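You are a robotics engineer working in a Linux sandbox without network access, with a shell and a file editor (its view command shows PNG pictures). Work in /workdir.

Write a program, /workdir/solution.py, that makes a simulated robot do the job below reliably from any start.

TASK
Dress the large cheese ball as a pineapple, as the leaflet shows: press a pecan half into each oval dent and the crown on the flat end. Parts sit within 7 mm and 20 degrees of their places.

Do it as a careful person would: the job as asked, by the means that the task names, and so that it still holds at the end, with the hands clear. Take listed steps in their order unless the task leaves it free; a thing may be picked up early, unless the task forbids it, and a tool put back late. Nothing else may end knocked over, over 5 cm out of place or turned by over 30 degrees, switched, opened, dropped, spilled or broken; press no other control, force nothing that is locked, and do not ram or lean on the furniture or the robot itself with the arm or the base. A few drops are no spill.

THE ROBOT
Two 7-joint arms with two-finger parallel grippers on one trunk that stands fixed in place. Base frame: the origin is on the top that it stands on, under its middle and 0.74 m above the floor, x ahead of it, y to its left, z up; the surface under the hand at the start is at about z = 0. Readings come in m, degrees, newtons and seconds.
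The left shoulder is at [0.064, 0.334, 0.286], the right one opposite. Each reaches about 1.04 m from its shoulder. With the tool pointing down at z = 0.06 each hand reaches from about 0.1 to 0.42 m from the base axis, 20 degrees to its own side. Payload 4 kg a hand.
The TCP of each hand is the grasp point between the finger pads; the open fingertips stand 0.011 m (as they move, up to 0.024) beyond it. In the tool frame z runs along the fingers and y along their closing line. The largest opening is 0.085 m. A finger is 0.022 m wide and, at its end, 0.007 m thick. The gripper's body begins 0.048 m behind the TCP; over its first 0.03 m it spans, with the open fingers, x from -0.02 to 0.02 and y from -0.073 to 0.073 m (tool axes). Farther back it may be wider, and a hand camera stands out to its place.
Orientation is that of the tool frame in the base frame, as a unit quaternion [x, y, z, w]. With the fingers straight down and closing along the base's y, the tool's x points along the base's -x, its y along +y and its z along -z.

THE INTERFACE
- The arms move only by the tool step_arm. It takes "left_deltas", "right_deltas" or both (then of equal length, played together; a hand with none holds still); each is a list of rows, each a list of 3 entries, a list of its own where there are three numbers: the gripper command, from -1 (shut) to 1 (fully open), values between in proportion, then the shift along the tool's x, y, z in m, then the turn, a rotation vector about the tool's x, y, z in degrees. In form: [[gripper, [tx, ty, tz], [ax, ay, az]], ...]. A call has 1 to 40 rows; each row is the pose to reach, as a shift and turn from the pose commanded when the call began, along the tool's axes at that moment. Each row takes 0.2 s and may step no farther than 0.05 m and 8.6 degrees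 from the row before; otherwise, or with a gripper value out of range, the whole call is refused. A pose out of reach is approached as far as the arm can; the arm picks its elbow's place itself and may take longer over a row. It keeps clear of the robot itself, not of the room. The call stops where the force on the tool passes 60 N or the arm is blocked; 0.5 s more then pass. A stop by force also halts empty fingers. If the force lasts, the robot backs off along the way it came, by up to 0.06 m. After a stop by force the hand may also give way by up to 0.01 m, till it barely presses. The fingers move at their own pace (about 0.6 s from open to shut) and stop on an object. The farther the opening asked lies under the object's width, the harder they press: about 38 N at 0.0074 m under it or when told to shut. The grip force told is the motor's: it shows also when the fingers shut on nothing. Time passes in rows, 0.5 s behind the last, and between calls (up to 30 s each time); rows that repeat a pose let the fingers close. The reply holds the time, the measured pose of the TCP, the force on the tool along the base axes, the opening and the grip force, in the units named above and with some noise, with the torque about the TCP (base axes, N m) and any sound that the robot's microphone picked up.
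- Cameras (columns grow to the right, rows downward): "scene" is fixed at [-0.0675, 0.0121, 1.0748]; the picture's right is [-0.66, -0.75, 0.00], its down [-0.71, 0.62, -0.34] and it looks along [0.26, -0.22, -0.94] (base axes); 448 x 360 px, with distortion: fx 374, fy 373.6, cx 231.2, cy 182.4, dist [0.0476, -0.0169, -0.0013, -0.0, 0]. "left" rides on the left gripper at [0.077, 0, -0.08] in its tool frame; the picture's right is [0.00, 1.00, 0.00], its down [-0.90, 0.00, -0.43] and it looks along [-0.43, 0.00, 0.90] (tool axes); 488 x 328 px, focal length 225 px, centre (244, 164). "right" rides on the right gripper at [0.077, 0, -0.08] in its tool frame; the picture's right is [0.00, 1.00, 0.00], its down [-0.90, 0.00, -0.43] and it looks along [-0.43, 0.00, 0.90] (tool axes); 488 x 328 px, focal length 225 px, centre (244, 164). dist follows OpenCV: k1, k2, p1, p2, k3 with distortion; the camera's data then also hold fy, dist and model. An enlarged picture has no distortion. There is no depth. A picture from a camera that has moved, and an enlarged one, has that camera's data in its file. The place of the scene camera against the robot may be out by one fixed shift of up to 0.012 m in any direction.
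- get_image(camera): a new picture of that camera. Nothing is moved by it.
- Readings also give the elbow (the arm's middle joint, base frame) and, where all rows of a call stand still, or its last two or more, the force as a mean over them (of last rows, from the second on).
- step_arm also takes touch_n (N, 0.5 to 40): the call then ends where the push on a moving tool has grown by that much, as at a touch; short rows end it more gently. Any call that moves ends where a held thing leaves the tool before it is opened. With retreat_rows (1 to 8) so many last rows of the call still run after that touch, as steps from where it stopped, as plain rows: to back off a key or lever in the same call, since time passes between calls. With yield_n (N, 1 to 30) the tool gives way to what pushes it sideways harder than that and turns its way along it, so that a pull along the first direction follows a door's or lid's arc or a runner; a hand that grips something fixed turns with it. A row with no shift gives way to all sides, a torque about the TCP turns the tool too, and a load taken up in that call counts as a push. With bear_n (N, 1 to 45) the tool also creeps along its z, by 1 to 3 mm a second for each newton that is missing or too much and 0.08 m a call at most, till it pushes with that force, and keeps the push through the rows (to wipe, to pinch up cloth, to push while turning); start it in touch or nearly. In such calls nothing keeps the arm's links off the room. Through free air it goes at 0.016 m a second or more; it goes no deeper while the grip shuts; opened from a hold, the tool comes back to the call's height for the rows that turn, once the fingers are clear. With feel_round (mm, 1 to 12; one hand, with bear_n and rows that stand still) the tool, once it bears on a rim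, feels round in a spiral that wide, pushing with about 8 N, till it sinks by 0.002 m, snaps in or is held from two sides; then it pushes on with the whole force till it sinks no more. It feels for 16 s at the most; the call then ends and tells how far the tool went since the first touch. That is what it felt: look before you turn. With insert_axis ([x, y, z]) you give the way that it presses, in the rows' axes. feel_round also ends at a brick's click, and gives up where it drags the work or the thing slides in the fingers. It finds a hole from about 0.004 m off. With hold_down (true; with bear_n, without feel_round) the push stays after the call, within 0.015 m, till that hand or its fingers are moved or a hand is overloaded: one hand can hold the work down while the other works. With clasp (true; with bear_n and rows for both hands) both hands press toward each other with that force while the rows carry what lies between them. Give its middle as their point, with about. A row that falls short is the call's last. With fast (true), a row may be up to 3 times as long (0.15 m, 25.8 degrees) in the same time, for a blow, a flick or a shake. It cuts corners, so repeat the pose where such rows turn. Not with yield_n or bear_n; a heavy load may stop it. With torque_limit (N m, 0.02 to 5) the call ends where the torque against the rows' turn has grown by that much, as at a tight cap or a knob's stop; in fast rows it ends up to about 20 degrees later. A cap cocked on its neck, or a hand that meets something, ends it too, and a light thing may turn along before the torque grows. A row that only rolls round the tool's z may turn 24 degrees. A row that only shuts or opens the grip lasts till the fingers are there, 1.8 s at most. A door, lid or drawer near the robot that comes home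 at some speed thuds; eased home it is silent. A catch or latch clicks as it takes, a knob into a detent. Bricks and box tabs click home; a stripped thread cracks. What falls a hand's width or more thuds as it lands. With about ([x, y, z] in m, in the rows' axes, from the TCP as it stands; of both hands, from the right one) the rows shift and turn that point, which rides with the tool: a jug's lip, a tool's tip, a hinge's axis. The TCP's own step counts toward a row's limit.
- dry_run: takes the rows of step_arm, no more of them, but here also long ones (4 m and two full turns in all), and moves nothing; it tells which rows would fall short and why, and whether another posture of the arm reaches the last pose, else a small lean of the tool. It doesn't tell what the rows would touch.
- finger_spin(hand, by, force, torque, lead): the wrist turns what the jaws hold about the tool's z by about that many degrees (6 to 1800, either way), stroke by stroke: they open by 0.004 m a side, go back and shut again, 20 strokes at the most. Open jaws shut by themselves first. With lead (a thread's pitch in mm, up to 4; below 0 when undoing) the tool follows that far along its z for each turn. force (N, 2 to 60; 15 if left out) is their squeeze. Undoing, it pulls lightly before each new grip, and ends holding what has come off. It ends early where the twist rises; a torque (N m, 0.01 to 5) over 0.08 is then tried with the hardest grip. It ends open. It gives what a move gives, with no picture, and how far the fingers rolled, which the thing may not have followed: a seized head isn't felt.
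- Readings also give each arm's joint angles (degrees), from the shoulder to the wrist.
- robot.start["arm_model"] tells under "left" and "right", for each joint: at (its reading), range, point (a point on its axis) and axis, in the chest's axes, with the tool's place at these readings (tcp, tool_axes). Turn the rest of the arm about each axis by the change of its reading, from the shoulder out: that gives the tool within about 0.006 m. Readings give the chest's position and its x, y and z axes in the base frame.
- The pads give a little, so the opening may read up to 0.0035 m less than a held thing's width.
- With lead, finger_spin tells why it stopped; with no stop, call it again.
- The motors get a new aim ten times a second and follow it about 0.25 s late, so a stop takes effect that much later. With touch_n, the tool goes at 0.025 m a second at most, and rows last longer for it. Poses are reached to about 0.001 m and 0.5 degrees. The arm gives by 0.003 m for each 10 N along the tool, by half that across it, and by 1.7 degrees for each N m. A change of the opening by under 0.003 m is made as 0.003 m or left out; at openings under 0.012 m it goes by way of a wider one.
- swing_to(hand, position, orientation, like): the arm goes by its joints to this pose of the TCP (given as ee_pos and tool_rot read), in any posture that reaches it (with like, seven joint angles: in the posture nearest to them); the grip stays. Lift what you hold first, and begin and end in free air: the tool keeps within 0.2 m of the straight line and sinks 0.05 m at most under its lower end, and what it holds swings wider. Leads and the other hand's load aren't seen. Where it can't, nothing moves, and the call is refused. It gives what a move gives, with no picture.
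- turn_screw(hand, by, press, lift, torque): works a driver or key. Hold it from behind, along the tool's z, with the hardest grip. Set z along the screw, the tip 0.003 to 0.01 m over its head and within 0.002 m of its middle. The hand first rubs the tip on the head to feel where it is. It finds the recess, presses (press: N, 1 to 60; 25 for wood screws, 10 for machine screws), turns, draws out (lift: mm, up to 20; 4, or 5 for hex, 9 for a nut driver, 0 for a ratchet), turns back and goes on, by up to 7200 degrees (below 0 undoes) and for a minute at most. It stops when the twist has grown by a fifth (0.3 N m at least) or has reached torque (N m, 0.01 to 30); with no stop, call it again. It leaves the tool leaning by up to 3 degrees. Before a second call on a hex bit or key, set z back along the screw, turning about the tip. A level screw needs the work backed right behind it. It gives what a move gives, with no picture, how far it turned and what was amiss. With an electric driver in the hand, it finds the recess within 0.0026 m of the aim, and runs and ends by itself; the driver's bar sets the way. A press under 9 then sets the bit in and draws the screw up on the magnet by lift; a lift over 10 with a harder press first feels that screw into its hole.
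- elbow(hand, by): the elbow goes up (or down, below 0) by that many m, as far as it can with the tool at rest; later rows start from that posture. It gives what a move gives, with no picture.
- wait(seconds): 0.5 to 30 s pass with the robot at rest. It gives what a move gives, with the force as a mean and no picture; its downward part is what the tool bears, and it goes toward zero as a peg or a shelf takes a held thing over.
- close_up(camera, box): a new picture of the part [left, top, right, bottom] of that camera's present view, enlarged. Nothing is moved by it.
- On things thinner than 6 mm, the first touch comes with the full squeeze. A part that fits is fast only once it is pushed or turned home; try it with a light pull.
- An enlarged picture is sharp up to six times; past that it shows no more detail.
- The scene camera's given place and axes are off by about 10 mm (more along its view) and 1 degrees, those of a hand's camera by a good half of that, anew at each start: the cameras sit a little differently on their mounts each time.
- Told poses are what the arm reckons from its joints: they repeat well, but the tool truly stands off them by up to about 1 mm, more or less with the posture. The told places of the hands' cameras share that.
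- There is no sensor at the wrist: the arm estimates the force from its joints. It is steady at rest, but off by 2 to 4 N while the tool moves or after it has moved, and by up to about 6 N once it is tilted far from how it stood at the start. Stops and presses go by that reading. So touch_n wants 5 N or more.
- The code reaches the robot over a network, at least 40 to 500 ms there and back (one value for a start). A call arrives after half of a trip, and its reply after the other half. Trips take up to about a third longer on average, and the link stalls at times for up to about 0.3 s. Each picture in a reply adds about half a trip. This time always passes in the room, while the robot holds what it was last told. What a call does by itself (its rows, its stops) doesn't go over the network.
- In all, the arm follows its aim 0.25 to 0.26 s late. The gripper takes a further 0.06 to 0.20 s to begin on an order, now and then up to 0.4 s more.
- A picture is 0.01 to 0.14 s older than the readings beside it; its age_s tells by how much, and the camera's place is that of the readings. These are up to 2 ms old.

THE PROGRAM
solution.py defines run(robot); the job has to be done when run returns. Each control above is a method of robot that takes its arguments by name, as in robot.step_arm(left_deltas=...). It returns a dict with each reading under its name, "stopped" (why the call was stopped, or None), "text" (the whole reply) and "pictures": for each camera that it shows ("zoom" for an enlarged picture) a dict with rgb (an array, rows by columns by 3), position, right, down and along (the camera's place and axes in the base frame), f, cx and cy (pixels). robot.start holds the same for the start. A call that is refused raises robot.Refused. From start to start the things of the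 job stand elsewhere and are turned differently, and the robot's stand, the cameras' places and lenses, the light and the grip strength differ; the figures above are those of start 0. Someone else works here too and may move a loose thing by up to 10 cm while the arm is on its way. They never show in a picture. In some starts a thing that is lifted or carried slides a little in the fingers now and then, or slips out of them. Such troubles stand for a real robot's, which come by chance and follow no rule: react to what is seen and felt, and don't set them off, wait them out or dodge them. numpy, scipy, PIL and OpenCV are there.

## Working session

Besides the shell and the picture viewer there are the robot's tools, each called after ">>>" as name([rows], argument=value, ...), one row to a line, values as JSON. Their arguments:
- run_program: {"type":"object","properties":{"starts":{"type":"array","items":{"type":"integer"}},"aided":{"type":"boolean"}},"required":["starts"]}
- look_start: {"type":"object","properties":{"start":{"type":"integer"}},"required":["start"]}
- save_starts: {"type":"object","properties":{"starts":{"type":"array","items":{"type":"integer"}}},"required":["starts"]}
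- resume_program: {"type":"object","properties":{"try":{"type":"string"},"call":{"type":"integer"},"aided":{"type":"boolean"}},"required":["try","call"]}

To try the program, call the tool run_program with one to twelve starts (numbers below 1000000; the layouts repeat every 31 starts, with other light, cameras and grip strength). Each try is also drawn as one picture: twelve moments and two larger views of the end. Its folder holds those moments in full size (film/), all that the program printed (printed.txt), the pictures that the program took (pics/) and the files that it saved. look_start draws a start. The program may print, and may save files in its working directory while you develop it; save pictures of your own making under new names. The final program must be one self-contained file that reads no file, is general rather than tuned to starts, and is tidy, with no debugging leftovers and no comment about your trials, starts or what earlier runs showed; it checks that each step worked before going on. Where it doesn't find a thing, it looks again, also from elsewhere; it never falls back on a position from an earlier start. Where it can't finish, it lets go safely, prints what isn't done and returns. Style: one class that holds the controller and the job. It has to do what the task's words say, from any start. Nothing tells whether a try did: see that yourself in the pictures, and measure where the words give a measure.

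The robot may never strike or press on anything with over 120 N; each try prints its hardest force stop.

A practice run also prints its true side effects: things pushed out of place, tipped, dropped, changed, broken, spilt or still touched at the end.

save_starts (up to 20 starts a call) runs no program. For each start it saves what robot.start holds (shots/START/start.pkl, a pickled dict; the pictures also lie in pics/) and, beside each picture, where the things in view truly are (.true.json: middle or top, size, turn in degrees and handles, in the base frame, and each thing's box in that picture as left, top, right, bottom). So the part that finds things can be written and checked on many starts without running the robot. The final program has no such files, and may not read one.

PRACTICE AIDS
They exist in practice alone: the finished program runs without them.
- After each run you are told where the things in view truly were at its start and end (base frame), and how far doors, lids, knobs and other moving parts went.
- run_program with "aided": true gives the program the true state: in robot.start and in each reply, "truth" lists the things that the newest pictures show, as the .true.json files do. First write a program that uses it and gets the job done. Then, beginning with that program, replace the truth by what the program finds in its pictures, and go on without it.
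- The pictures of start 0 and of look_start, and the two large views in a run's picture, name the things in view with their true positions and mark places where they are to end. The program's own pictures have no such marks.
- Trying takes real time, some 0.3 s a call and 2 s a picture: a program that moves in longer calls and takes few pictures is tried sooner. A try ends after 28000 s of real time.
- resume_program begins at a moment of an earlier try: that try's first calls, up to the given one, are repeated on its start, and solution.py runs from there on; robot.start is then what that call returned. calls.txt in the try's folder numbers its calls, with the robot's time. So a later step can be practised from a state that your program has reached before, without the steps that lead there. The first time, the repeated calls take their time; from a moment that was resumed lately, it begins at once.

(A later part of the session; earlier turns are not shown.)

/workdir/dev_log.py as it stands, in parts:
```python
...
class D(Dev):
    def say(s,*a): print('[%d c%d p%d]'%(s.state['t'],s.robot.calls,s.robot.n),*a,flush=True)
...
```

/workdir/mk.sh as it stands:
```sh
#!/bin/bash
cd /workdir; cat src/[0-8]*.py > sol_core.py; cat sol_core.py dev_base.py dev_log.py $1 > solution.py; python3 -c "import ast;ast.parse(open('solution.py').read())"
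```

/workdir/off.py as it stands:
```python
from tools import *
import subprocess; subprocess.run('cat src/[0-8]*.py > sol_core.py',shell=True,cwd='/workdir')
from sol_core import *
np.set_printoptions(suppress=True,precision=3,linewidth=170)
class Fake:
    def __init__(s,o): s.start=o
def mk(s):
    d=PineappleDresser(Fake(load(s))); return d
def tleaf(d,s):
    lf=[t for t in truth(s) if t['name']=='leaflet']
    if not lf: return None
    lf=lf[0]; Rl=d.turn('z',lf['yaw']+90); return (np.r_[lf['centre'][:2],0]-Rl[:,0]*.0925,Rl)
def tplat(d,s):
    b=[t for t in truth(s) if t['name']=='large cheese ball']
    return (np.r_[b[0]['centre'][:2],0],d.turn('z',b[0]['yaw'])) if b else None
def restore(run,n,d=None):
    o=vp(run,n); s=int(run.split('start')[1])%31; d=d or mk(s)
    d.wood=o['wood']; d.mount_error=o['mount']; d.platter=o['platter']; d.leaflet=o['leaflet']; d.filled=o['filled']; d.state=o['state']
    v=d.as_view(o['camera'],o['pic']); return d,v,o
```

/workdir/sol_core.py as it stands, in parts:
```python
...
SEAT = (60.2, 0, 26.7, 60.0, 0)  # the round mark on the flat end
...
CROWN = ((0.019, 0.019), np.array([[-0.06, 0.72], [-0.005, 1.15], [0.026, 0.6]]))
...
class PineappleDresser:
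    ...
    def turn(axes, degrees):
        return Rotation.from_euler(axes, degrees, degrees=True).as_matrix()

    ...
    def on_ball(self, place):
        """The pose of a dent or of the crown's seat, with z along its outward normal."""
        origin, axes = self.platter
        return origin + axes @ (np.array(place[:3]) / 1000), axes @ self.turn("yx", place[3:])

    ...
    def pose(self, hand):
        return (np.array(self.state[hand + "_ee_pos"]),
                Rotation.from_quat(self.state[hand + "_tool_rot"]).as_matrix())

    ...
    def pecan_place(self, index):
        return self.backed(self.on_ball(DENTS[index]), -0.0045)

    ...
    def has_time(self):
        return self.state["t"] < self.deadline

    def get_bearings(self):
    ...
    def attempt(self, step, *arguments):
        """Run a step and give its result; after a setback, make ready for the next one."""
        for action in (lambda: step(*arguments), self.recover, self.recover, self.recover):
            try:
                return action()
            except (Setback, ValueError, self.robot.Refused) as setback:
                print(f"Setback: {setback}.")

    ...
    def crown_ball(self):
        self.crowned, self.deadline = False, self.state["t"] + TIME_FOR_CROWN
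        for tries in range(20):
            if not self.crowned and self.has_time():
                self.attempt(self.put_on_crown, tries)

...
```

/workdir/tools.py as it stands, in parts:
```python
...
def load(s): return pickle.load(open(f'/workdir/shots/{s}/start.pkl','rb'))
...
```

```bash
cd /workdir; grep -h "end real" runs/053*/log.txt; for s in 5 28 13 4 10; do echo "#### $s"; grep -E "===|lay_in|Setback|   in |press|crown error|SOUND|filled" runs/053_start$s/log.txt | cut -c1-170 | head -48; done
```

```text
[497 c284 p82] end real 511.5552246570587 cpu 45.012716753
[585 c320 p88] end real 661.7113521099091 cpu 92.996696374
[480 c259 p72] end real 512.1890020370483 cpu 25.126221603
[342 c206 p55] end real 368.11074781417847 cpu 21.866245482
[436 c265 p66] end real 468.5868225097656 cpu 24.12502954
[647 c341 p93] end real 649.9671823978424 cpu 28.82438015
[642 c276 p68] end real 647.8124177455902 cpu 91.253943867
[374 c231 p79] end real 399.40223145484924 cpu 32.105264639
#### 5
[57 c29 p14] === dent 4
[104 c54 p19]    press left True lean 0 F0 0.2 3.5:0.5 2.7:1.1 1.4:0.2 1.3:0.2 0.3:-0.2 0.1:2.2 -0.1:4.5
[107 c57 p21]    lay_in 4 True [1.5 0.2] [ 1.7 -0. ] w 0.0205
[110 c60 p22]    in 4 True err [-0.2  0.7  0. ] yaw 0 mis 0.20 gr 0.181 TRUE err [-0.  1.  0.] yaw -1 tilt -1
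[121 c68 p22]    press left True lean 0 F0 0.2 4.5:1.2 3.8:0.0 2.8:-0.4 2.9:-0.4 1.0:-1.2 0.9:1.9 0.8:6.4
[124 c71 p23]    in 4 True err [-0.2  0.3  0. ] yaw 0 mis 0.19 gr 0.178 TRUE err [-0.  1.  0.] yaw -1 tilt -1
[124 c71 p23] === dent 10
[181 c102 p29]    press left True lean 0 F0 0.5 3.4:0.0 2.2:1.1 1.8:-0.7 0.8:-0.5 0.8:-0.5 0.9:2.4 0.9:3.7
[184 c105 p31]    lay_in 10 True [0.9 1.4] [0.4 1.5] w 0.0209
[186 c108 p32]    in 10 True err [-1.3  1.8  0. ] yaw 0 mis 0.20 gr 0.177 TRUE err [-1.  1.  0.] yaw 0 tilt -1
[186 c108 p32] === dent 11
[192 c113 p35] === dent 11
[208 c122 p39] === dent 11
[221 c130 p43] === dent 11
[227 c135 p46] === dent 11
[265 c157 p51] === dent 11
[271 c162 p54] === crown 0
[283 c170 p57]    crown error inf TRUE (array([204.,  54., 400.]), 0)
[283 c170 p57]    crown error inf TRUE (array([204.,  54., 400.]), 0)
[316 c190 p59]    press right True lean 45 F0 1.7 3.7:0.0 3.7:0.0 2.8:-1.2 1.5:-0.6 0.9:-1.2 0.0:2.8 -0.1:3.9
[322 c193 p59] === crown 1
[335 c201 p63]    crown error 3.3 TRUE (array([-1.,  1., 48.]), 60)
[335 c201 p63]    crown error 3.3 TRUE (array([-1.,  1., 48.]), 60)
[335 c201 p63] === look_over
[337 c203 p64]    in 10 False  TRUE err [-22. -26.  -6.] yaw 2 tilt -20
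[337 c204 p65]    in 4 True err [0.9 0.4 0. ] yaw 0 mis 0.18 gr 0.166 TRUE err [-1. -0. -0.] yaw -0 tilt -1
[341 c206 p65] === firm 10
[358 c220 p73]    in 10 False  TRUE err [-22. -26.  -6.] yaw 2 tilt -20
Setback: a pecan has left its place.
[368 c229 p79]    filled 1 False
#### 28
[94 c40 p20] === dent 4
[141 c62 p25] === dent 4
[185 c88 p30]    press left True lean 0 F0 2.1 3.7:-0.2 2.6:-0.5 1.5:-0.8 0.4:-0.8 0.4:-0.7 0.3:1.4 0.3:1.4
[188 c91 p32]    lay_in 4 True [-1.5  0.4] [-2.4  0.4] w 0.0208
[192 c94 p33]    in 4 True err [-0.1  0.3  0. ] yaw 0 mis 0.19 gr 0.134 TRUE err [-2. -1. -0.] yaw 1 tilt -1
[208 c103 p33]    press left True lean 0 F0 1.5 3.9:0.0 2.6:0.0 1.6:-0.4 0.8:-0.0 0.5:2.0 0.5:3.5 0.5:6.5
[212 c106 p34]    in 4 True err [-0.   0.3  0. ] yaw 0 mis 0.18 gr 0.138 TRUE err [-2. -1. -0.] yaw 1 tilt -1
[212 c106 p34] === dent 10
[270 c135 p40]    press left True lean 0 F0 -0.2 3.7:-0.2 2.6:0.1 1.4:-0.3 1.4:-0.2 -0.0:0.9 -0.0:0.8 -0.1:2.8
[273 c138 p42]    lay_in 10 True [1.6 1.1] [1.6 1.5] w 0.0195
[277 c141 p43]    in 10 True err [0.7 1.6 0. ] yaw -0 mis 0.24 gr 0.119 TRUE err [-3.  2.  0.] yaw 0 tilt -1
[277 c141 p43] === dent 11
Setback: it is not where it was seen.
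[288 c145 p44] === dent 11
[331 c168 p49]    press left True lean 0 F0 0.6 3.9:0.0 2.2:-0.5 2.2:-0.4 0.7:-0.6 0.4:-0.2 0.4:-0.4 0.4:2.6
[334 c171 p51]    lay_in 11 True [ 0.9 -1.3] [ 1.2 -1.1] w 0.0208
[338 c174 p52]    in 11 True err [-0.5 -1.1  0. ] yaw 0 mis 0.19 gr 0.148 TRUE err [-2. -2. -0.] yaw 1 tilt -1
[338 c174 p52] === crown 0
[353 c182 p55]    crown error inf TRUE (array([-199., -105., -299.]), 0)
[353 c182 p55]    crown error inf TRUE (array([-199., -105., -299.]), 0)
[383 c198 p56]    press right True lean 14 F0 2.2 2.4:-0.6 1.5:-1.6 0.4:-0.9 -0.0:1.7 -0.1:3.5 -0.2:5.8 -0.3:8.2
[414 c214 p57]    press right True lean 14 F0 2.9 2.9:-0.4 1.8:-0.9 1.3:-0.3 0.7:0.8 0.2:3.6 -0.3:5.8 -0.3:7.4
[420 c217 p57] === crown 1
[431 c224 p61]    crown error inf TRUE (array([23., -4., 50.]), 78)
[431 c224 p61]    crown error inf TRUE (array([23., -4., 50.]), 78)
[463 c238 p62] === crown 2
[471 c243 p65]    crown error inf TRUE (array([-229., -203., -351.]), 0)
[471 c243 p65]    crown error inf TRUE (array([-229., -203., -351.]), 0)
[501 c260 p66]    press right True lean 14 F0 1.5 2.2:-0.8 1.4:-1.5 0.7:-1.2 0.6:1.6 0.6:1.4 0.5:3.4 0.5:7.6
[536 c278 p67]    press right True lean 14 F0 1.9 2.0:0.7 0.8:1.1 -0.1:1.3 -0.2:2.0 -0.3:3.4 -0.9:5.9 -1.3:8.1
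[542 c281 p67] === crown 3
[555 c289 p71]    crown error 2.4 TRUE (array([-1., -3., 48.]), 60)
[555 c289 p71]    crown error 2.4 TRUE (array([-1., -3., 48.]), 60)
[555 c289 p71] === look_over
[559 c291 p72]    in 10 False  TRUE err [-23. -23.  -5.] yaw 2 tilt -20
[559 c292 p73]    in 4 False err [-4.   3.5  0. ] yaw 1 mis 0.17 gr 0.098 TRUE err [-2.  3.  0.] yaw -0 tilt -1
[564 c295 p74]    in 11 False  TRUE err [  1. -47.  -4.] yaw 10 tilt 117
[564 c295 p74] === firm 4
[579 c302 p76]    in 4 True err [-3.2  3.7  0. ] yaw 2 mis 0.18 gr 0.137 TRUE err [-2.  3.  0.] yaw -0 tilt -1
[596 c311 p76]    press left True lean 0 F0 -0.3 3.6:-0.0 3.7:0.0 2.6:-0.1 1.3:-0.0 1.0:2.0 0.8:3.1 0.8:5.4
[599 c314 p77]    in 4 True err [-3.2  3.6  0. ] yaw 2 mis 0.18 gr 0.136 TRUE err [-2.  3.  0.] yaw -0 tilt -1
[599 c314 p77] === firm 10
[603 c317 p79]    in 10 False  TRUE err [-23. -23.  -5.] yaw 2 tilt -20
Setback: a pecan has left its place.
[617 c326 p85] === firm 11
[622 c329 p87]    in 11 False  TRUE err [  1. -47.  -4.] yaw 10 tilt 117
Setback: a pecan has left its place.
[637 c338 p93]    filled 1 False
#### 13
[98 c42 p20] === dent 4
[152 c70 p25]    press right True lean 0 F0 0.3 3.9:0.0 2.8:0.3 2.0:-0.6 0.7:0.7 0.6:0.7 -0.3:1.5 -0.4:3.9
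[155 c73 p27]    lay_in 4 True [-3.  -0.6] [-2.6 -0.5] w 0.0191
[157 c76 p28]    in 4 True err [-0.4 -0.   0. ] yaw -0 mis 0.38 gr 0.163 TRUE err [-2.  0.  0.] yaw -0 tilt -1
[170 c85 p28]    press right True lean 0 F0 1.5 4.1:0.3 2.8:0.0 1.8:-0.9 0.9:-0.5 0.5:1.4 0.5:4.6 0.4:6.5
[173 c88 p29]    in 4 True err [-0.4 -0.   0. ] yaw -0 mis 0.37 gr 0.162 TRUE err [-2.  0.  0.] yaw -0 tilt -1
[173 c88 p29] === dent 10
[207 c111 p34]    press right True lean 0 F0 1.0 3.1:0.1 1.8:-0.6 1.8:-0.4 1.1:-0.4 0.5:0.5 -0.2:1.5 -0.2:3.8
[210 c114 p36]    lay_in 10 True [-1.6  0.9] [-1.8  1.4] w 0.0182
[212 c117 p37]    in 10 True err [-0.   1.6  0. ] yaw 0 mis 0.60 gr 0.189 TRUE err [-2.  2. -0.] yaw 0 tilt -1
[212 c117 p37] === dent 11
Setback: nowhere to park the left arm.
[230 c127 p40] === dent 11
[305 c154 p45]    press right True lean 0 F0 0.3 4.0:0.0 2.2:-0.2 2.2:-0.1 0.6:-0.4 0.6:-0.5 -0.3:1.4 -0.3:4.8
[313 c160 p47]    lay_in 11 False [-0.8 -3.4] [-0.5 -4.3] w 0.0149
[327 c170 p47]    press right True lean 0 F0 -0.6 2.4:1.7 1.8:2.1 0.9:1.1 0.3:0.7 -0.7:1.2 -0.7:1.1 -0.9:5.0
[329 c173 p49]    lay_in 11 True [-1.3 -3.2] [-1.4 -2.9] w 0.0188
[332 c176 p50]    in 11 True err [ 0.6 -2.4  0. ] yaw 0 mis 0.42 gr 0.149 TRUE err [-1. -1.  0.] yaw 1 tilt -1
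[332 c176 p50] === crown 0
[339 c181 p53]    crown error inf TRUE (array([-201.,  186., -301.]), 0)
[339 c181 p53]    crown error inf TRUE (array([-201.,  186., -301.]), 0)
[380 c203 p55]    press left True lean 60 F0 1.6 5.7:0.0 4.3:0.1 3.4:0.1 1.7:0.0 1.0:0.3 0.8:2.4 0.6:3.6
[385 c206 p55] === crown 1
[405 c216 p59]    crown error inf TRUE (array([23., 30., 50.]), 78)
[405 c216 p59]    crown error inf TRUE (array([23., 30., 50.]), 78)
[431 c233 p61]    press right True lean 90 F0 1.1 8.9:0.4 5.9:-0.4 3.7:0.0 3.7:-0.3 2.3:-0.6 1.6:-0.0 1.1:4.1
[436 c236 p61] === crown 2
[452 c244 p65]    crown error inf TRUE (array([24.,  1., 58.]), 91)
[452 c244 p65]    crown error inf TRUE (array([24.,  1., 58.]), 91)
[521 c283 p73]    press left True lean 102 F0 -0.7 4.4:0.7 3.3:0.7 2.1:0.5 1.4:0.9 0.4:1.8 -0.6:2.6 -0.6:3.5
[527 c286 p73] === crown 3
[540 c294 p77]    crown error 2.0 TRUE (array([-0., -1., 48.]), 60)
[540 c294 p77]    crown error 2.0 TRUE (array([-0., -1., 48.]), 60)
[540 c294 p77] === look_over
[561 c302 p78]    in 10 True err [-2.4  2.   0. ] yaw -0 mis 0.54 gr 0.129 TRUE err [-2.  2.  0.] yaw 0 tilt -1
[561 c303 p79]    in 4 True err [-2.7  1.3  0. ] yaw -0 mis 0.36 gr 0.143 TRUE err [-1.  2.  1.] yaw -1 tilt -1
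[565 c306 p80]    in 11 False  TRUE err [  1. -47.  -4.] yaw -2 tilt 114
[565 c306 p80] === firm 11
[571 c310 p82]    in 11 False  TRUE err [  1. -47.  -4.] yaw -2 tilt 114
Setback: a pecan has left its place.
[580 c319 p88]    filled 2 False
#### 4
[88 c38 p18] === dent 4
[180 c67 p23]    press right True lean 0 F0 0.9 5.4:0.2 3.8:0.0 2.5:0.3 1.7:0.4 1.7:0.4 0.7:1.7 0.6:3.1
[183 c70 p25]    lay_in 4 True [ 0.7 -0.5] [ 1.  -0.4] w 0.0208
[187 c73 p26]    in 4 True err [-1.  -0.5  0. ] yaw 0 mis 0.21 gr 0.177 TRUE err [-2. -0. -0.] yaw -0 tilt -1
[201 c81 p26]    press right True lean 0 F0 1.8 5.4:-0.6 4.2:0.1 3.4:0.0 2.3:0.1 1.0:0.2 0.9:0.4 0.8:5.6
[204 c84 p27]    in 4 True err [-1.  -0.4  0. ] yaw -0 mis 0.20 gr 0.171 TRUE err [-2. -0. -0.] yaw -0 tilt -1
[204 c84 p27] === dent 10
[246 c106 p32]    press right True lean 0 F0 0.6 4.8:0.0 3.6:0.0 2.5:0.0 2.6:0.2 1.1:-0.2 1.1:-0.3 0.5:3.0
[249 c109 p34]    lay_in 10 True [-0.7  2.5] [-0.   2.7] w 0.0208
[253 c112 p35]    in 10 True err [1.3 2.6 0. ] yaw 1 mis 0.17 gr 0.139 TRUE err [-2.  2. -0.] yaw 1 tilt -1
[253 c112 p35] === dent 11
[277 c121 p38] === dent 11
[424 c165 p43] === dent 11
[434 c171 p46] === dent 11
Setback: the fingers closed on nothing.
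[470 c189 p50] === dent 11
Setback: the fingers closed on nothing.
[504 c206 p54] === dent 11
[513 c212 p57] === crown 0
[520 c217 p60]    crown error inf TRUE (array([121., 145., 257.]), 0)
[520 c217 p60]    crown error inf TRUE (array([121., 145., 257.]), 0)
[566 c239 p61]    press right True lean 0 F0 1.3 0.3:-0.7 -0.7:-0.9 -0.7:1.2 -0.8:2.8 -0.9:3.4 -0.9:4.5 -0.9:6.1
[601 c257 p62]    press right True lean 0 F0 -3.4 2.5:-0.2 1.8:-0.1 0.6:0.1 0.3:2.1 0.4:2.7 0.3:5.8 0.2:6.1
[608 c260 p62] === crown 1
[626 c269 p66]    crown error 1.7 TRUE (array([ 1.,  1., 48.]), 60)
[626 c269 p66]    crown error 1.7 TRUE (array([ 1.,  1., 48.]), 60)
[626 c269 p66] === look_over
[629 c271 p67]    in 10 True err [-0.2  2.9  0. ] yaw 1 mis 0.18 gr 0.130 TRUE err [-2.  1. -1.] yaw 1 tilt -1
[629 c272 p68]    in 4 True err [-0.4  0.   0. ] yaw -0 mis 0.18 gr 0.162 TRUE err [-1. -1. -0.] yaw -0 tilt -1
[637 c274 p68]    filled 2 True
#### 10
[110 c46 p18] === dent 4
[123 c52 p21] === dent 4
[167 c77 p26]    press left True lean 0 F0 1.0 5.1:-1.0 4.0:0.0 1.6:0.5 1.6:0.6 0.7:-0.2 0.5:1.6 0.2:2.6
[170 c80 p28]    lay_in 4 True [-5.2 -1.7] [-4.8 -1.8] w 0.0194
[172 c83 p29]    in 4 True err [-2.3 -1.3  0. ] yaw -0 mis 0.36 gr 0.186 TRUE err [-3. -1. -0.] yaw -1 tilt -1
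[185 c92 p29]    press left True lean 0 F0 0.5 3.7:-0.1 2.7:0.0 1.9:0.2 0.8:0.5 0.5:2.5 0.5:3.2 0.4:5.4
[188 c95 p30]    in 4 True err [-2.3 -1.2  0. ] yaw 0 mis 0.36 gr 0.188 TRUE err [-3. -1. -0.] yaw -1 tilt -1
[188 c95 p30] === dent 10
[205 c104 p33] === dent 10
[219 c112 p36] === dent 10
[237 c121 p39] === dent 10
Setback: the left hand did not arrive: stopped in row 2 (left hand): the held thing left the tool; the commanded pose is now the measured one.
[258 c135 p43] === dent 10
[302 c160 p48]    press left True lean 8 F0 2.0 4.3:0.0 3.1:0.1 2.1:0.2 2.1:0.3 0.8:-0.1 0.1:0.2 0.1:2.8
[309 c166 p50]    lay_in 10 False [-4.  -0.1] [-4.1  1.1] w 0.0152
[321 c175 p50]    press left True lean 8 F0 -0.8 3.4:1.2 1.6:1.1 1.6:1.1 0.5:1.6 0.5:1.6 -0.4:2.3 -0.5:5.2
[324 c178 p52]    lay_in 10 True [-4.2 -0.3] [-4.8  0.5] w 0.0194
[327 c181 p53]    in 10 True err [-1.7  1.1  0. ] yaw -0 mis 0.33 gr 0.166 TRUE err [-2.  1.  0.] yaw -1 tilt -1
[327 c181 p53] === dent 11
Setback: its shape is not seen clearly.
[332 c185 p55] === dent 11
Setback: its shape is not seen clearly.
[337 c189 p57] === dent 11
[352 c196 p60] === dent 11
[357 c201 p63] === dent 11
[384 c220 p67] === dent 11
[411 c238 p71] === crown 0
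[420 c244 p74]    crown error inf TRUE (array([ 93.,  80., 207.]), 0)
[420 c244 p74]    crown error inf TRUE (array([ 93.,  80., 207.]), 0)
[452 c263 p76]    press left True lean 60 F0 0.2 6.0:0.0 4.3:-0.7 3.0:-0.8 2.3:-0.7 1.6:0.0 1.6:2.1 1.6:3.7
[457 c266 p76] === crown 1
[472 c274 p80]    crown error 1.4 TRUE (array([ 2., -3., 48.]), 60)
[472 c274 p80]    crown error 1.4 TRUE (array([ 2., -3., 48.]), 60)
[472 c274 p80] === look_over
[483 c277 p81]    in 10 True err [-0.9  1.9  0. ] yaw -1 mis 0.32 gr 0.141 TRUE err [-2.  1.  0.] yaw -1 tilt -1
[483 c278 p82]    in 4 True err [-2.  -0.4  0. ] yaw -0 mis 0.35 gr 0.207 TRUE err [-3. -1. -0.] yaw -1 tilt -1
[487 c280 p82]    filled 2 True
```

```bash
cd /workdir && cat hist.py tools.py | head -70; cat > ballhist.py <<'E'
import sys,glob,pickle,numpy as np
for run in sys.argv[1:]:
    last=None; out=[]
    for f in sorted(glob.glob('runs/%s/v*.pkl'%run)):
        o=pickle.load(open(f,'rb')); b=[t for t in o['truth'] or [] if t['name']=='large cheese ball']
        if not b: continue
        x=(tuple(b[0]['centre']),b[0]['yaw'])
        if x!=last: out.append('p%s t%.0f %s %s'%(f[-7:-4],o['state']['t'],x[0][:2],x[1])); last=x
    print(run,' | '.join(out))
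E
python3 ballhist.py $(ls runs | grep 053)
```

```text
import sys,pickle,glob
from off import *
run=sys.argv[1]; a,b=int(sys.argv[2]),int(sys.argv[3])
d=mk(int(run.split('start')[1])%31); last=None; ball=None
for n in range(a,b+1):
    try: o=vp(run,n)
    except Exception: continue
    T=o['truth'] or []
    B=[t for t in T if t['name']=='large cheese ball']
    if not B: continue
    ball=B[0]; d.platter=(np.r_[ball['centre'][:2],0],d.turn('z',ball['yaw']))
    P=np.array([t['centre'] for t in T if t['name']=='pecan half']).reshape(-1,3)
    if not len(P): continue
    s=[]
    for i in range(14):
        e=np.linalg.norm(P-d.pecan_place(i)[0],axis=1).min()*1e3
        s.append('%2.0f'%e if e<20 else ' .')
    line=' '.join(s)
    if o["point"] is None and len(P)>=6 and (last is None or any((x=="." )!=(y==".") or (x!="." and y!="." and abs(int(x)-int(y))>2) for x,y in zip(line.split(),last.split()))): print(n,'c%d'%o['call'],'t%.0f'%o['state']['t'],ball['centre'],ball['yaw'],ball['tilt'],line,len(P))
    if o["point"] is None and len(P)>=6: last=line
import pickle, json, numpy as np, cv2
def load(s): return pickle.load(open(f'/workdir/shots/{s}/start.pkl','rb'))
def truth(s):
    out=[]
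    for c in ('scene','left','right'):
        for t in json.load(open(f'/workdir/shots/{s}/pics/000_{c}.true.json'))['things']:
            if not any(o['name']==t['name'] and o['centre']==t['centre'] for o in out): out.append(t)
    return out
def save(name,rgb): cv2.imwrite(name,cv2.cvtColor(rgb,cv2.COLOR_RGB2BGR))
def sheet(ims,cols):
    h=max(i.shape[0] for i in ims); w=max(i.shape[1] for i in ims)
    rows=(len(ims)+cols-1)//cols
    o=np.zeros((rows*h,cols*w,3),np.uint8)
    for k,i in enumerate(ims): o[k//cols*h:k//cols*h+i.shape[0],k%cols*w:k%cols*w+i.shape[1]]=i
    return o
import os,glob
def rd(run,n):
    d=glob.glob(f'/workdir/runs/{run:03d}_*')[0] if isinstance(run,int) else run
    return pickle.load(open(f'{d}/{n}.pkl','rb'))[0]
def show(run,names,cols=3,out='v/a.png',scale=1):
    ims=[]
    for n in names:
        try: im=rd(run,n)['rgb'].copy()
        except FileNotFoundError: continue
        if scale!=1: im=cv2.resize(im,None,fx=scale,fy=scale,interpolation=cv2.INTER_CUBIC)
        cv2.putText(im,n,(5,20),0,0.6,(255,0,0),2); ims.append(im)
    save(out,sheet(ims,cols))
class Plot:
    def __init__(s,xr,yr,w=800,h=800,step=(.1,.1)):
        s.xr,s.yr,s.w,s.h=xr,yr,w,h; s.im=np.full((h,w,3),255,np.uint8)
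        for x in np.arange(np.ceil(xr[0]/step[0])*step[0],xr[1],step[0]):
            u=s.px(x,0)[0]; cv2.line(s.im,(u,0),(u,h),(225,225,225)); cv2.putText(s.im,'%g'%round(x,3),(u-10,h-4),0,.35,(0,0,0))
        for y in np.arange(np.ceil(yr[0]/step[1])*step[1],yr[1],step[1]):
            v=s.px(0,y)[1]; cv2.line(s.im,(0,v),(w,v),(225,225,225)); cv2.putText(s.im,'%g'%round(y,3),(2,v),0,.35,(0,0,0))
    def px(s,x,y): return int((x-s.xr[0])/(s.xr[1]-s.xr[0])*s.w),int((s.yr[1]-y)/(s.yr[1]-s.yr[0])*s.h)
    def dot(s,x,y,c,r=2): cv2.circle(s.im,s.px(x,y),r,c,-1)
    def line(s,xs,ys,c): cv2.polylines(s.im,[np.array([s.px(x,y) for x,y in zip(xs,ys)])],False,c,1)
def vp(run,n):
    d=glob.glob(f'/workdir/runs/{run}')[0]; o=pickle.load(open(f'{d}/v{n:03d}.pkl','rb'))
    o['pic']['rgb']=cv2.imdecode(o['pic']['rgb'],1); return o
def vshow(run,ns,cols=4,out='v/a.png',scale=1):
    ims=[]
    for n in ns:
        try: im=vp(run,n)['pic']['rgb'].copy()
        except FileNotFoundError: continue
        if scale!=1: im=cv2.resize(im,None,fx=scale,fy=scale,interpolation=cv2.INTER_AREA)
        cv2.putText(im,str(n),(5,20),0,0.6,(255,0,0),2); ims.append(im)
    save(out,sheet(ims,cols))
053_start10 p001 t48 (0.361, -0.084) -46.0
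053_start13 p001 t25 (0.326, -0.184) -145.0 | p062 t439 (0.326, -0.183) -145.0 | p074 t530 (0.328, -0.183) -144.0
053_start21 p001 t17 (0.344, -0.152) -93.0 | p022 t105 (0.345, -0.151) -93.0 | p036 t230 (0.346, -0.151) -93.0 | p066 t448 (0.349, -0.151) -91.0
053_start25 p001 t17 (0.3, -0.149) -99.0 | p047 t304 (0.298, -0.146) -100.0
053_start26 p001 t17 (0.272, -0.049) 15.0
053_start28 p001 t16 (0.302, -0.063) 94.0 | p058 t423 (0.3, -0.064) 96.0 | p068 t546 (0.301, -0.065) 96.0
053_start4 p001 t25 (0.342, -0.123) -47.0 | p063 t613 (0.342, -0.122) -47.0
053_start5 p001 t16 (0.191, 0.047) -88.0 | p020 t105 (0.192, 0.047) -88.0 | p030 t181 (0.193, 0.047) -88.0 | p060 t325 (0.192, 0.047) -89.0
```

```bash
cd /workdir && for s in 21 25 26; do echo "#### $s"; grep -E "===|lay_in|Setback|press|crown error|SOUND|filled" runs/053_start$s/log.txt | uniq | cut -c1-150 | sed -n '/crown 0/,$p'; done; head -5 runs/053_start21/calls.txt; ls runs/053_start21 | grep -v pkl
```

```text
#### 21
[355 c195 p59] === crown 0
[381 c206 p63]    crown error inf TRUE (array([109., 250., 235.]), 0)
[410 c222 p64]    press right True lean 0 F0 1.2 2.4:0.4 1.5:0.4 0.3:0.1 -0.7:0.4 -1.0:2.1 -1.1:4.5 -1.1:6.2
[439 c238 p65]    press right True lean 0 F0 -2.3 3.3:-0.3 2.1:0.6 1.6:0.8 0.8:5.1 0.5:4.4 0.5:4.4 0.5:8.3
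[445 c241 p65] === crown 1
[466 c251 p69]    crown error 1.6 TRUE (array([-0., -4., 48.]), 60)
[466 c251 p69] === look_over
[473 c257 p72]    filled 3 True
#### 25
[226 c136 p41] === crown 0
[243 c145 p44]    crown error inf TRUE (array([ 73., 273., 174.]), 0)
[267 c161 p45]    press right True lean 0 F0 1.3 2.1:0.5 0.9:0.4 0.1:0.8 -1.1:0.9 -1.4:2.8 -1.6:5.1 -1.6:6.7
[295 c179 p46]    press right True lean 0 F0 -0.4 2.4:0.1 1.5:0.3 0.5:5.4 -0.3:3.9 -1.3:2.5 -1.5:4.3 -1.6:7.5
[300 c182 p46] === crown 1
[310 c189 p50]    crown error 0.7 TRUE (array([ 1.,  7., 49.]), 60)
[310 c189 p50] === look_over
[318 c195 p53] === firm 11
[334 c203 p55]    filled 3 False
#### 26
[282 c175 p50] === crown 0
[289 c180 p53]    crown error inf TRUE (array([  67., -452.,  162.]), 0)
[316 c197 p54]    press right True lean 0 F0 0.9 1.8:-0.2 0.6:0.3 -0.0:0.6 -0.1:2.7 -0.3:4.0 -0.4:5.3 -0.2:6.9
[334 c206 p54] === crown 1
[341 c212 p57]    crown error inf TRUE (array([ 57.,  74., 146.]), 0)
[370 c228 p58]    press left True lean 14 F0 0.7 6.4:0.1 4.3:0.0 3.0:1.0 2.3:0.8 2.1:3.4 2.1:5.2 2.0:7.2
[396 c245 p59]    press left True lean 14 F0 1.6 2.9:-0.6 1.6:-1.1 1.0:0.6 1.0:2.6 1.1:4.4 1.1:4.9 1.1:7.0
[402 c248 p59] === crown 2
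[419 c257 p63]    crown error 1.3 TRUE (array([ 1.,  1., 49.]), 60)
[419 c257 p63] === look_over
[429 c263 p66]    filled 3 True
1 10.0 s swing_to
2 12.7 s swing_to
3 17.1 s swing_to
4 17.4 s get_image
5 18.3 s close_up
calls.txt
film
film.png
log.txt
pics
printed.txt
solution.py
```

```bash
cd /workdir && cat > hist2.py <<'E'
import sys,pickle,glob
from off import *
def hist(run,idx):
    d=mk(int(run.split('start')[1])%31); print('##',run); last=None
    for f in sorted(glob.glob('runs/%s/v*.pkl'%run)):
        o=pickle.load(open(f,'rb')); T=o['truth'] or []
        B=[t for t in T if t['name']=='large cheese ball']
        if not B: continue
        ball=B[0]; d.platter=(np.r_[ball['centre'][:2],0],d.turn('z',ball['yaw']))
        P=np.array([t['centre'] for t in T if t['name']=='pecan half']).reshape(-1,3)
        if not len(P): continue
        s=[]
        for i in idx:
            c,R=d.pecan_place(i); k=np.linalg.norm(P-c,axis=1).argmin(); e=(P[k]-c)@R*1e3
            s.append('%d:(%.0f,%.0f)'%(i,e[0],e[1]) if np.linalg.norm(e)<55 else '%d:.'%i)
        line=' '.join(s)
        if line!=last and o['point'] is None: print(f[-7:-4],'t%.0f'%o['state']['t'],line); last=line
for r in sys.argv[2:]: hist(r,eval(sys.argv[1]))
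E
python3 hist2.py "[4,10,11]" 053_start5 053_start28 053_start13 | cut -c1-80
```

```text
## 053_start5
001 t16 4:. 10:. 11:.
019 t92 4:(0,1) 10:. 11:.
024 t129 4:(-0,1) 10:(-21,-25) 11:.
033 t190 4:(-0,-0) 10:(-1,1) 11:.
060 t325 4:(-1,-0) 10:(-22,-26) 11:.
## 053_start28
001 t16 4:. 10:. 11:.
030 t170 4:(-2,-1) 10:. 11:.
035 t221 4:(-2,-1) 10:(-24,-26) 11:.
044 t288 4:(-2,-1) 10:(-3,2) 11:.
049 t315 4:(-2,-1) 10:(-3,2) 11:(-2,-1)
053 t341 4:(-2,-1) 10:(-24,-26) 11:(-2,-2)
057 t395 4:(-2,-1) 10:(-3,2) 11:(-2,-2)
058 t423 4:(-3,0) 10:(-24,-26) 11:(1,-47)
068 t546 4:(-2,3) 10:(-23,-23) 11:(1,-47)
## 053_start13
001 t25 4:. 10:. 11:.
025 t140 4:(-3,0) 10:. 11:.
030 t176 4:(-2,0) 10:(-24,-26) 11:.
038 t218 4:(-2,0) 10:(-2,2) 11:.
041 t272 4:(-2,0) 10:(-24,-26) 11:.
045 t293 4:(-2,0) 10:(-2,2) 11:(-1,-1)
051 t336 4:(-2,0) 10:(-24,-26) 11:(-1,-1)
056 t389 4:(-2,0) 10:(-2,2) 11:(1,-48)
062 t439 4:(-3,1) 10:(-2,2) 11:(1,-47)
067 t487 4:(-3,1) 10:(-24,-25) 11:(1,-47)
068 t492 4:(-3,1) 10:(-2,2) 11:(1,-47)
074 t530 4:(-1,2) 10:(-2,2) 11:(1,-47)
```

```bash
cd /workdir && cat > dev10.py <<'E'
class E(D):
    keep=False
    def fill_dents(s):
        for index in (10,11,12,13):
            for _ in range(8):
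                if index not in s.filled and s.has_time(): s.attempt(s.fill_dent,index)
    watch=False; st=None
    def mon(s,tag):
        T=[]
        for cam in ('scene',s.active):
            s.robot.get_image(camera=cam); T+=s.robot.truth or []
        b=[t for t in T if t['name']=='large cheese ball']; out=''
        if b:
            b=b[0]; keep=s.platter; s.platter=(np.r_[b['centre'][:2],0],s.turn('z',b['yaw']))
            P=np.array([t['centre'] for t in T if t['name']=='pecan half']).reshape(-1,3)
            for i in (10,11,12,13):
                c,R=s.pecan_place(i); e=np.linalg.norm(P-c,axis=1).min() if len(P) else 1
                low=[p for p in P if p[2]<.035 and np.linalg.norm((p-c)[:2])<.05]
                out+='O' if e<.008 else ('x' if low else '?')
            s.platter=keep; out+=' ball %s %s'%(b['centre'][:2],b['yaw'])
            c=[t for t in T if t['name']=='pineapple crown']
            if c: out+=' crown tilt %s'%c[0]['tilt']
        h=s.active; n=s.on_ball(SEAT)[1]
        s.say('      mon',tag,out,'F',(np.array(s.state[h+'_contact_force'])@n).round(1),'w',s.state[h+'_grip_width'])
    def glide(s,hand,*p,**k):
        super().glide(hand,*p,**k)
        if s.watch and np.linalg.norm(s.aim[hand][0]-s.on_ball(SEAT)[0])<.13:
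            n=s.on_ball(SEAT); s.mon('%s %s'%(s.watch,((s.pose(hand)[0]-n[0])@n[1]*1e3).round(1)))
    def press_crown(s):
        s.say('PRESS_CROWN slant',s.held['grip']['slant']); s.watch='P'
        try: super().press_crown()
        finally: s.watch=False
    def take(s,plan,thing,for_ball=False):
        s.watch='T' if thing['solid'] is CROWN else False
        try: super().take(plan,thing,for_ball)
        finally: s.watch=False
    def crown_error(s):
        s.say('CROWN ON' if super().crown_error()<.02 else 'CROWN OFF'); return np.inf
def run(robot):
    so=sys.stdout; sys.stdout=open('log.txt','w'); t0=time.time(); d=E(robot); d.deadline=500
    global TIME_FOR_CROWN
    TIME_FOR_CROWN=450
    try:
        d.get_bearings(); d.attempt(d.calibrate); d.fill_dents(); d.mon('start'); d.crown_ball()
    except Exception: traceback.print_exc(file=sys.stdout); traceback.print_exc(file=so)
    d.say('end real',time.time()-t0,'cpu',time.process_time()); sys.stdout.close(); sys.stdout=so
E
./mk.sh dev10.py; (while true; do free -m | sed -n 2p; sleep 60; done > /tmp/mem.txt 2>&1 &) ; echo
```

```text
(no output)
```

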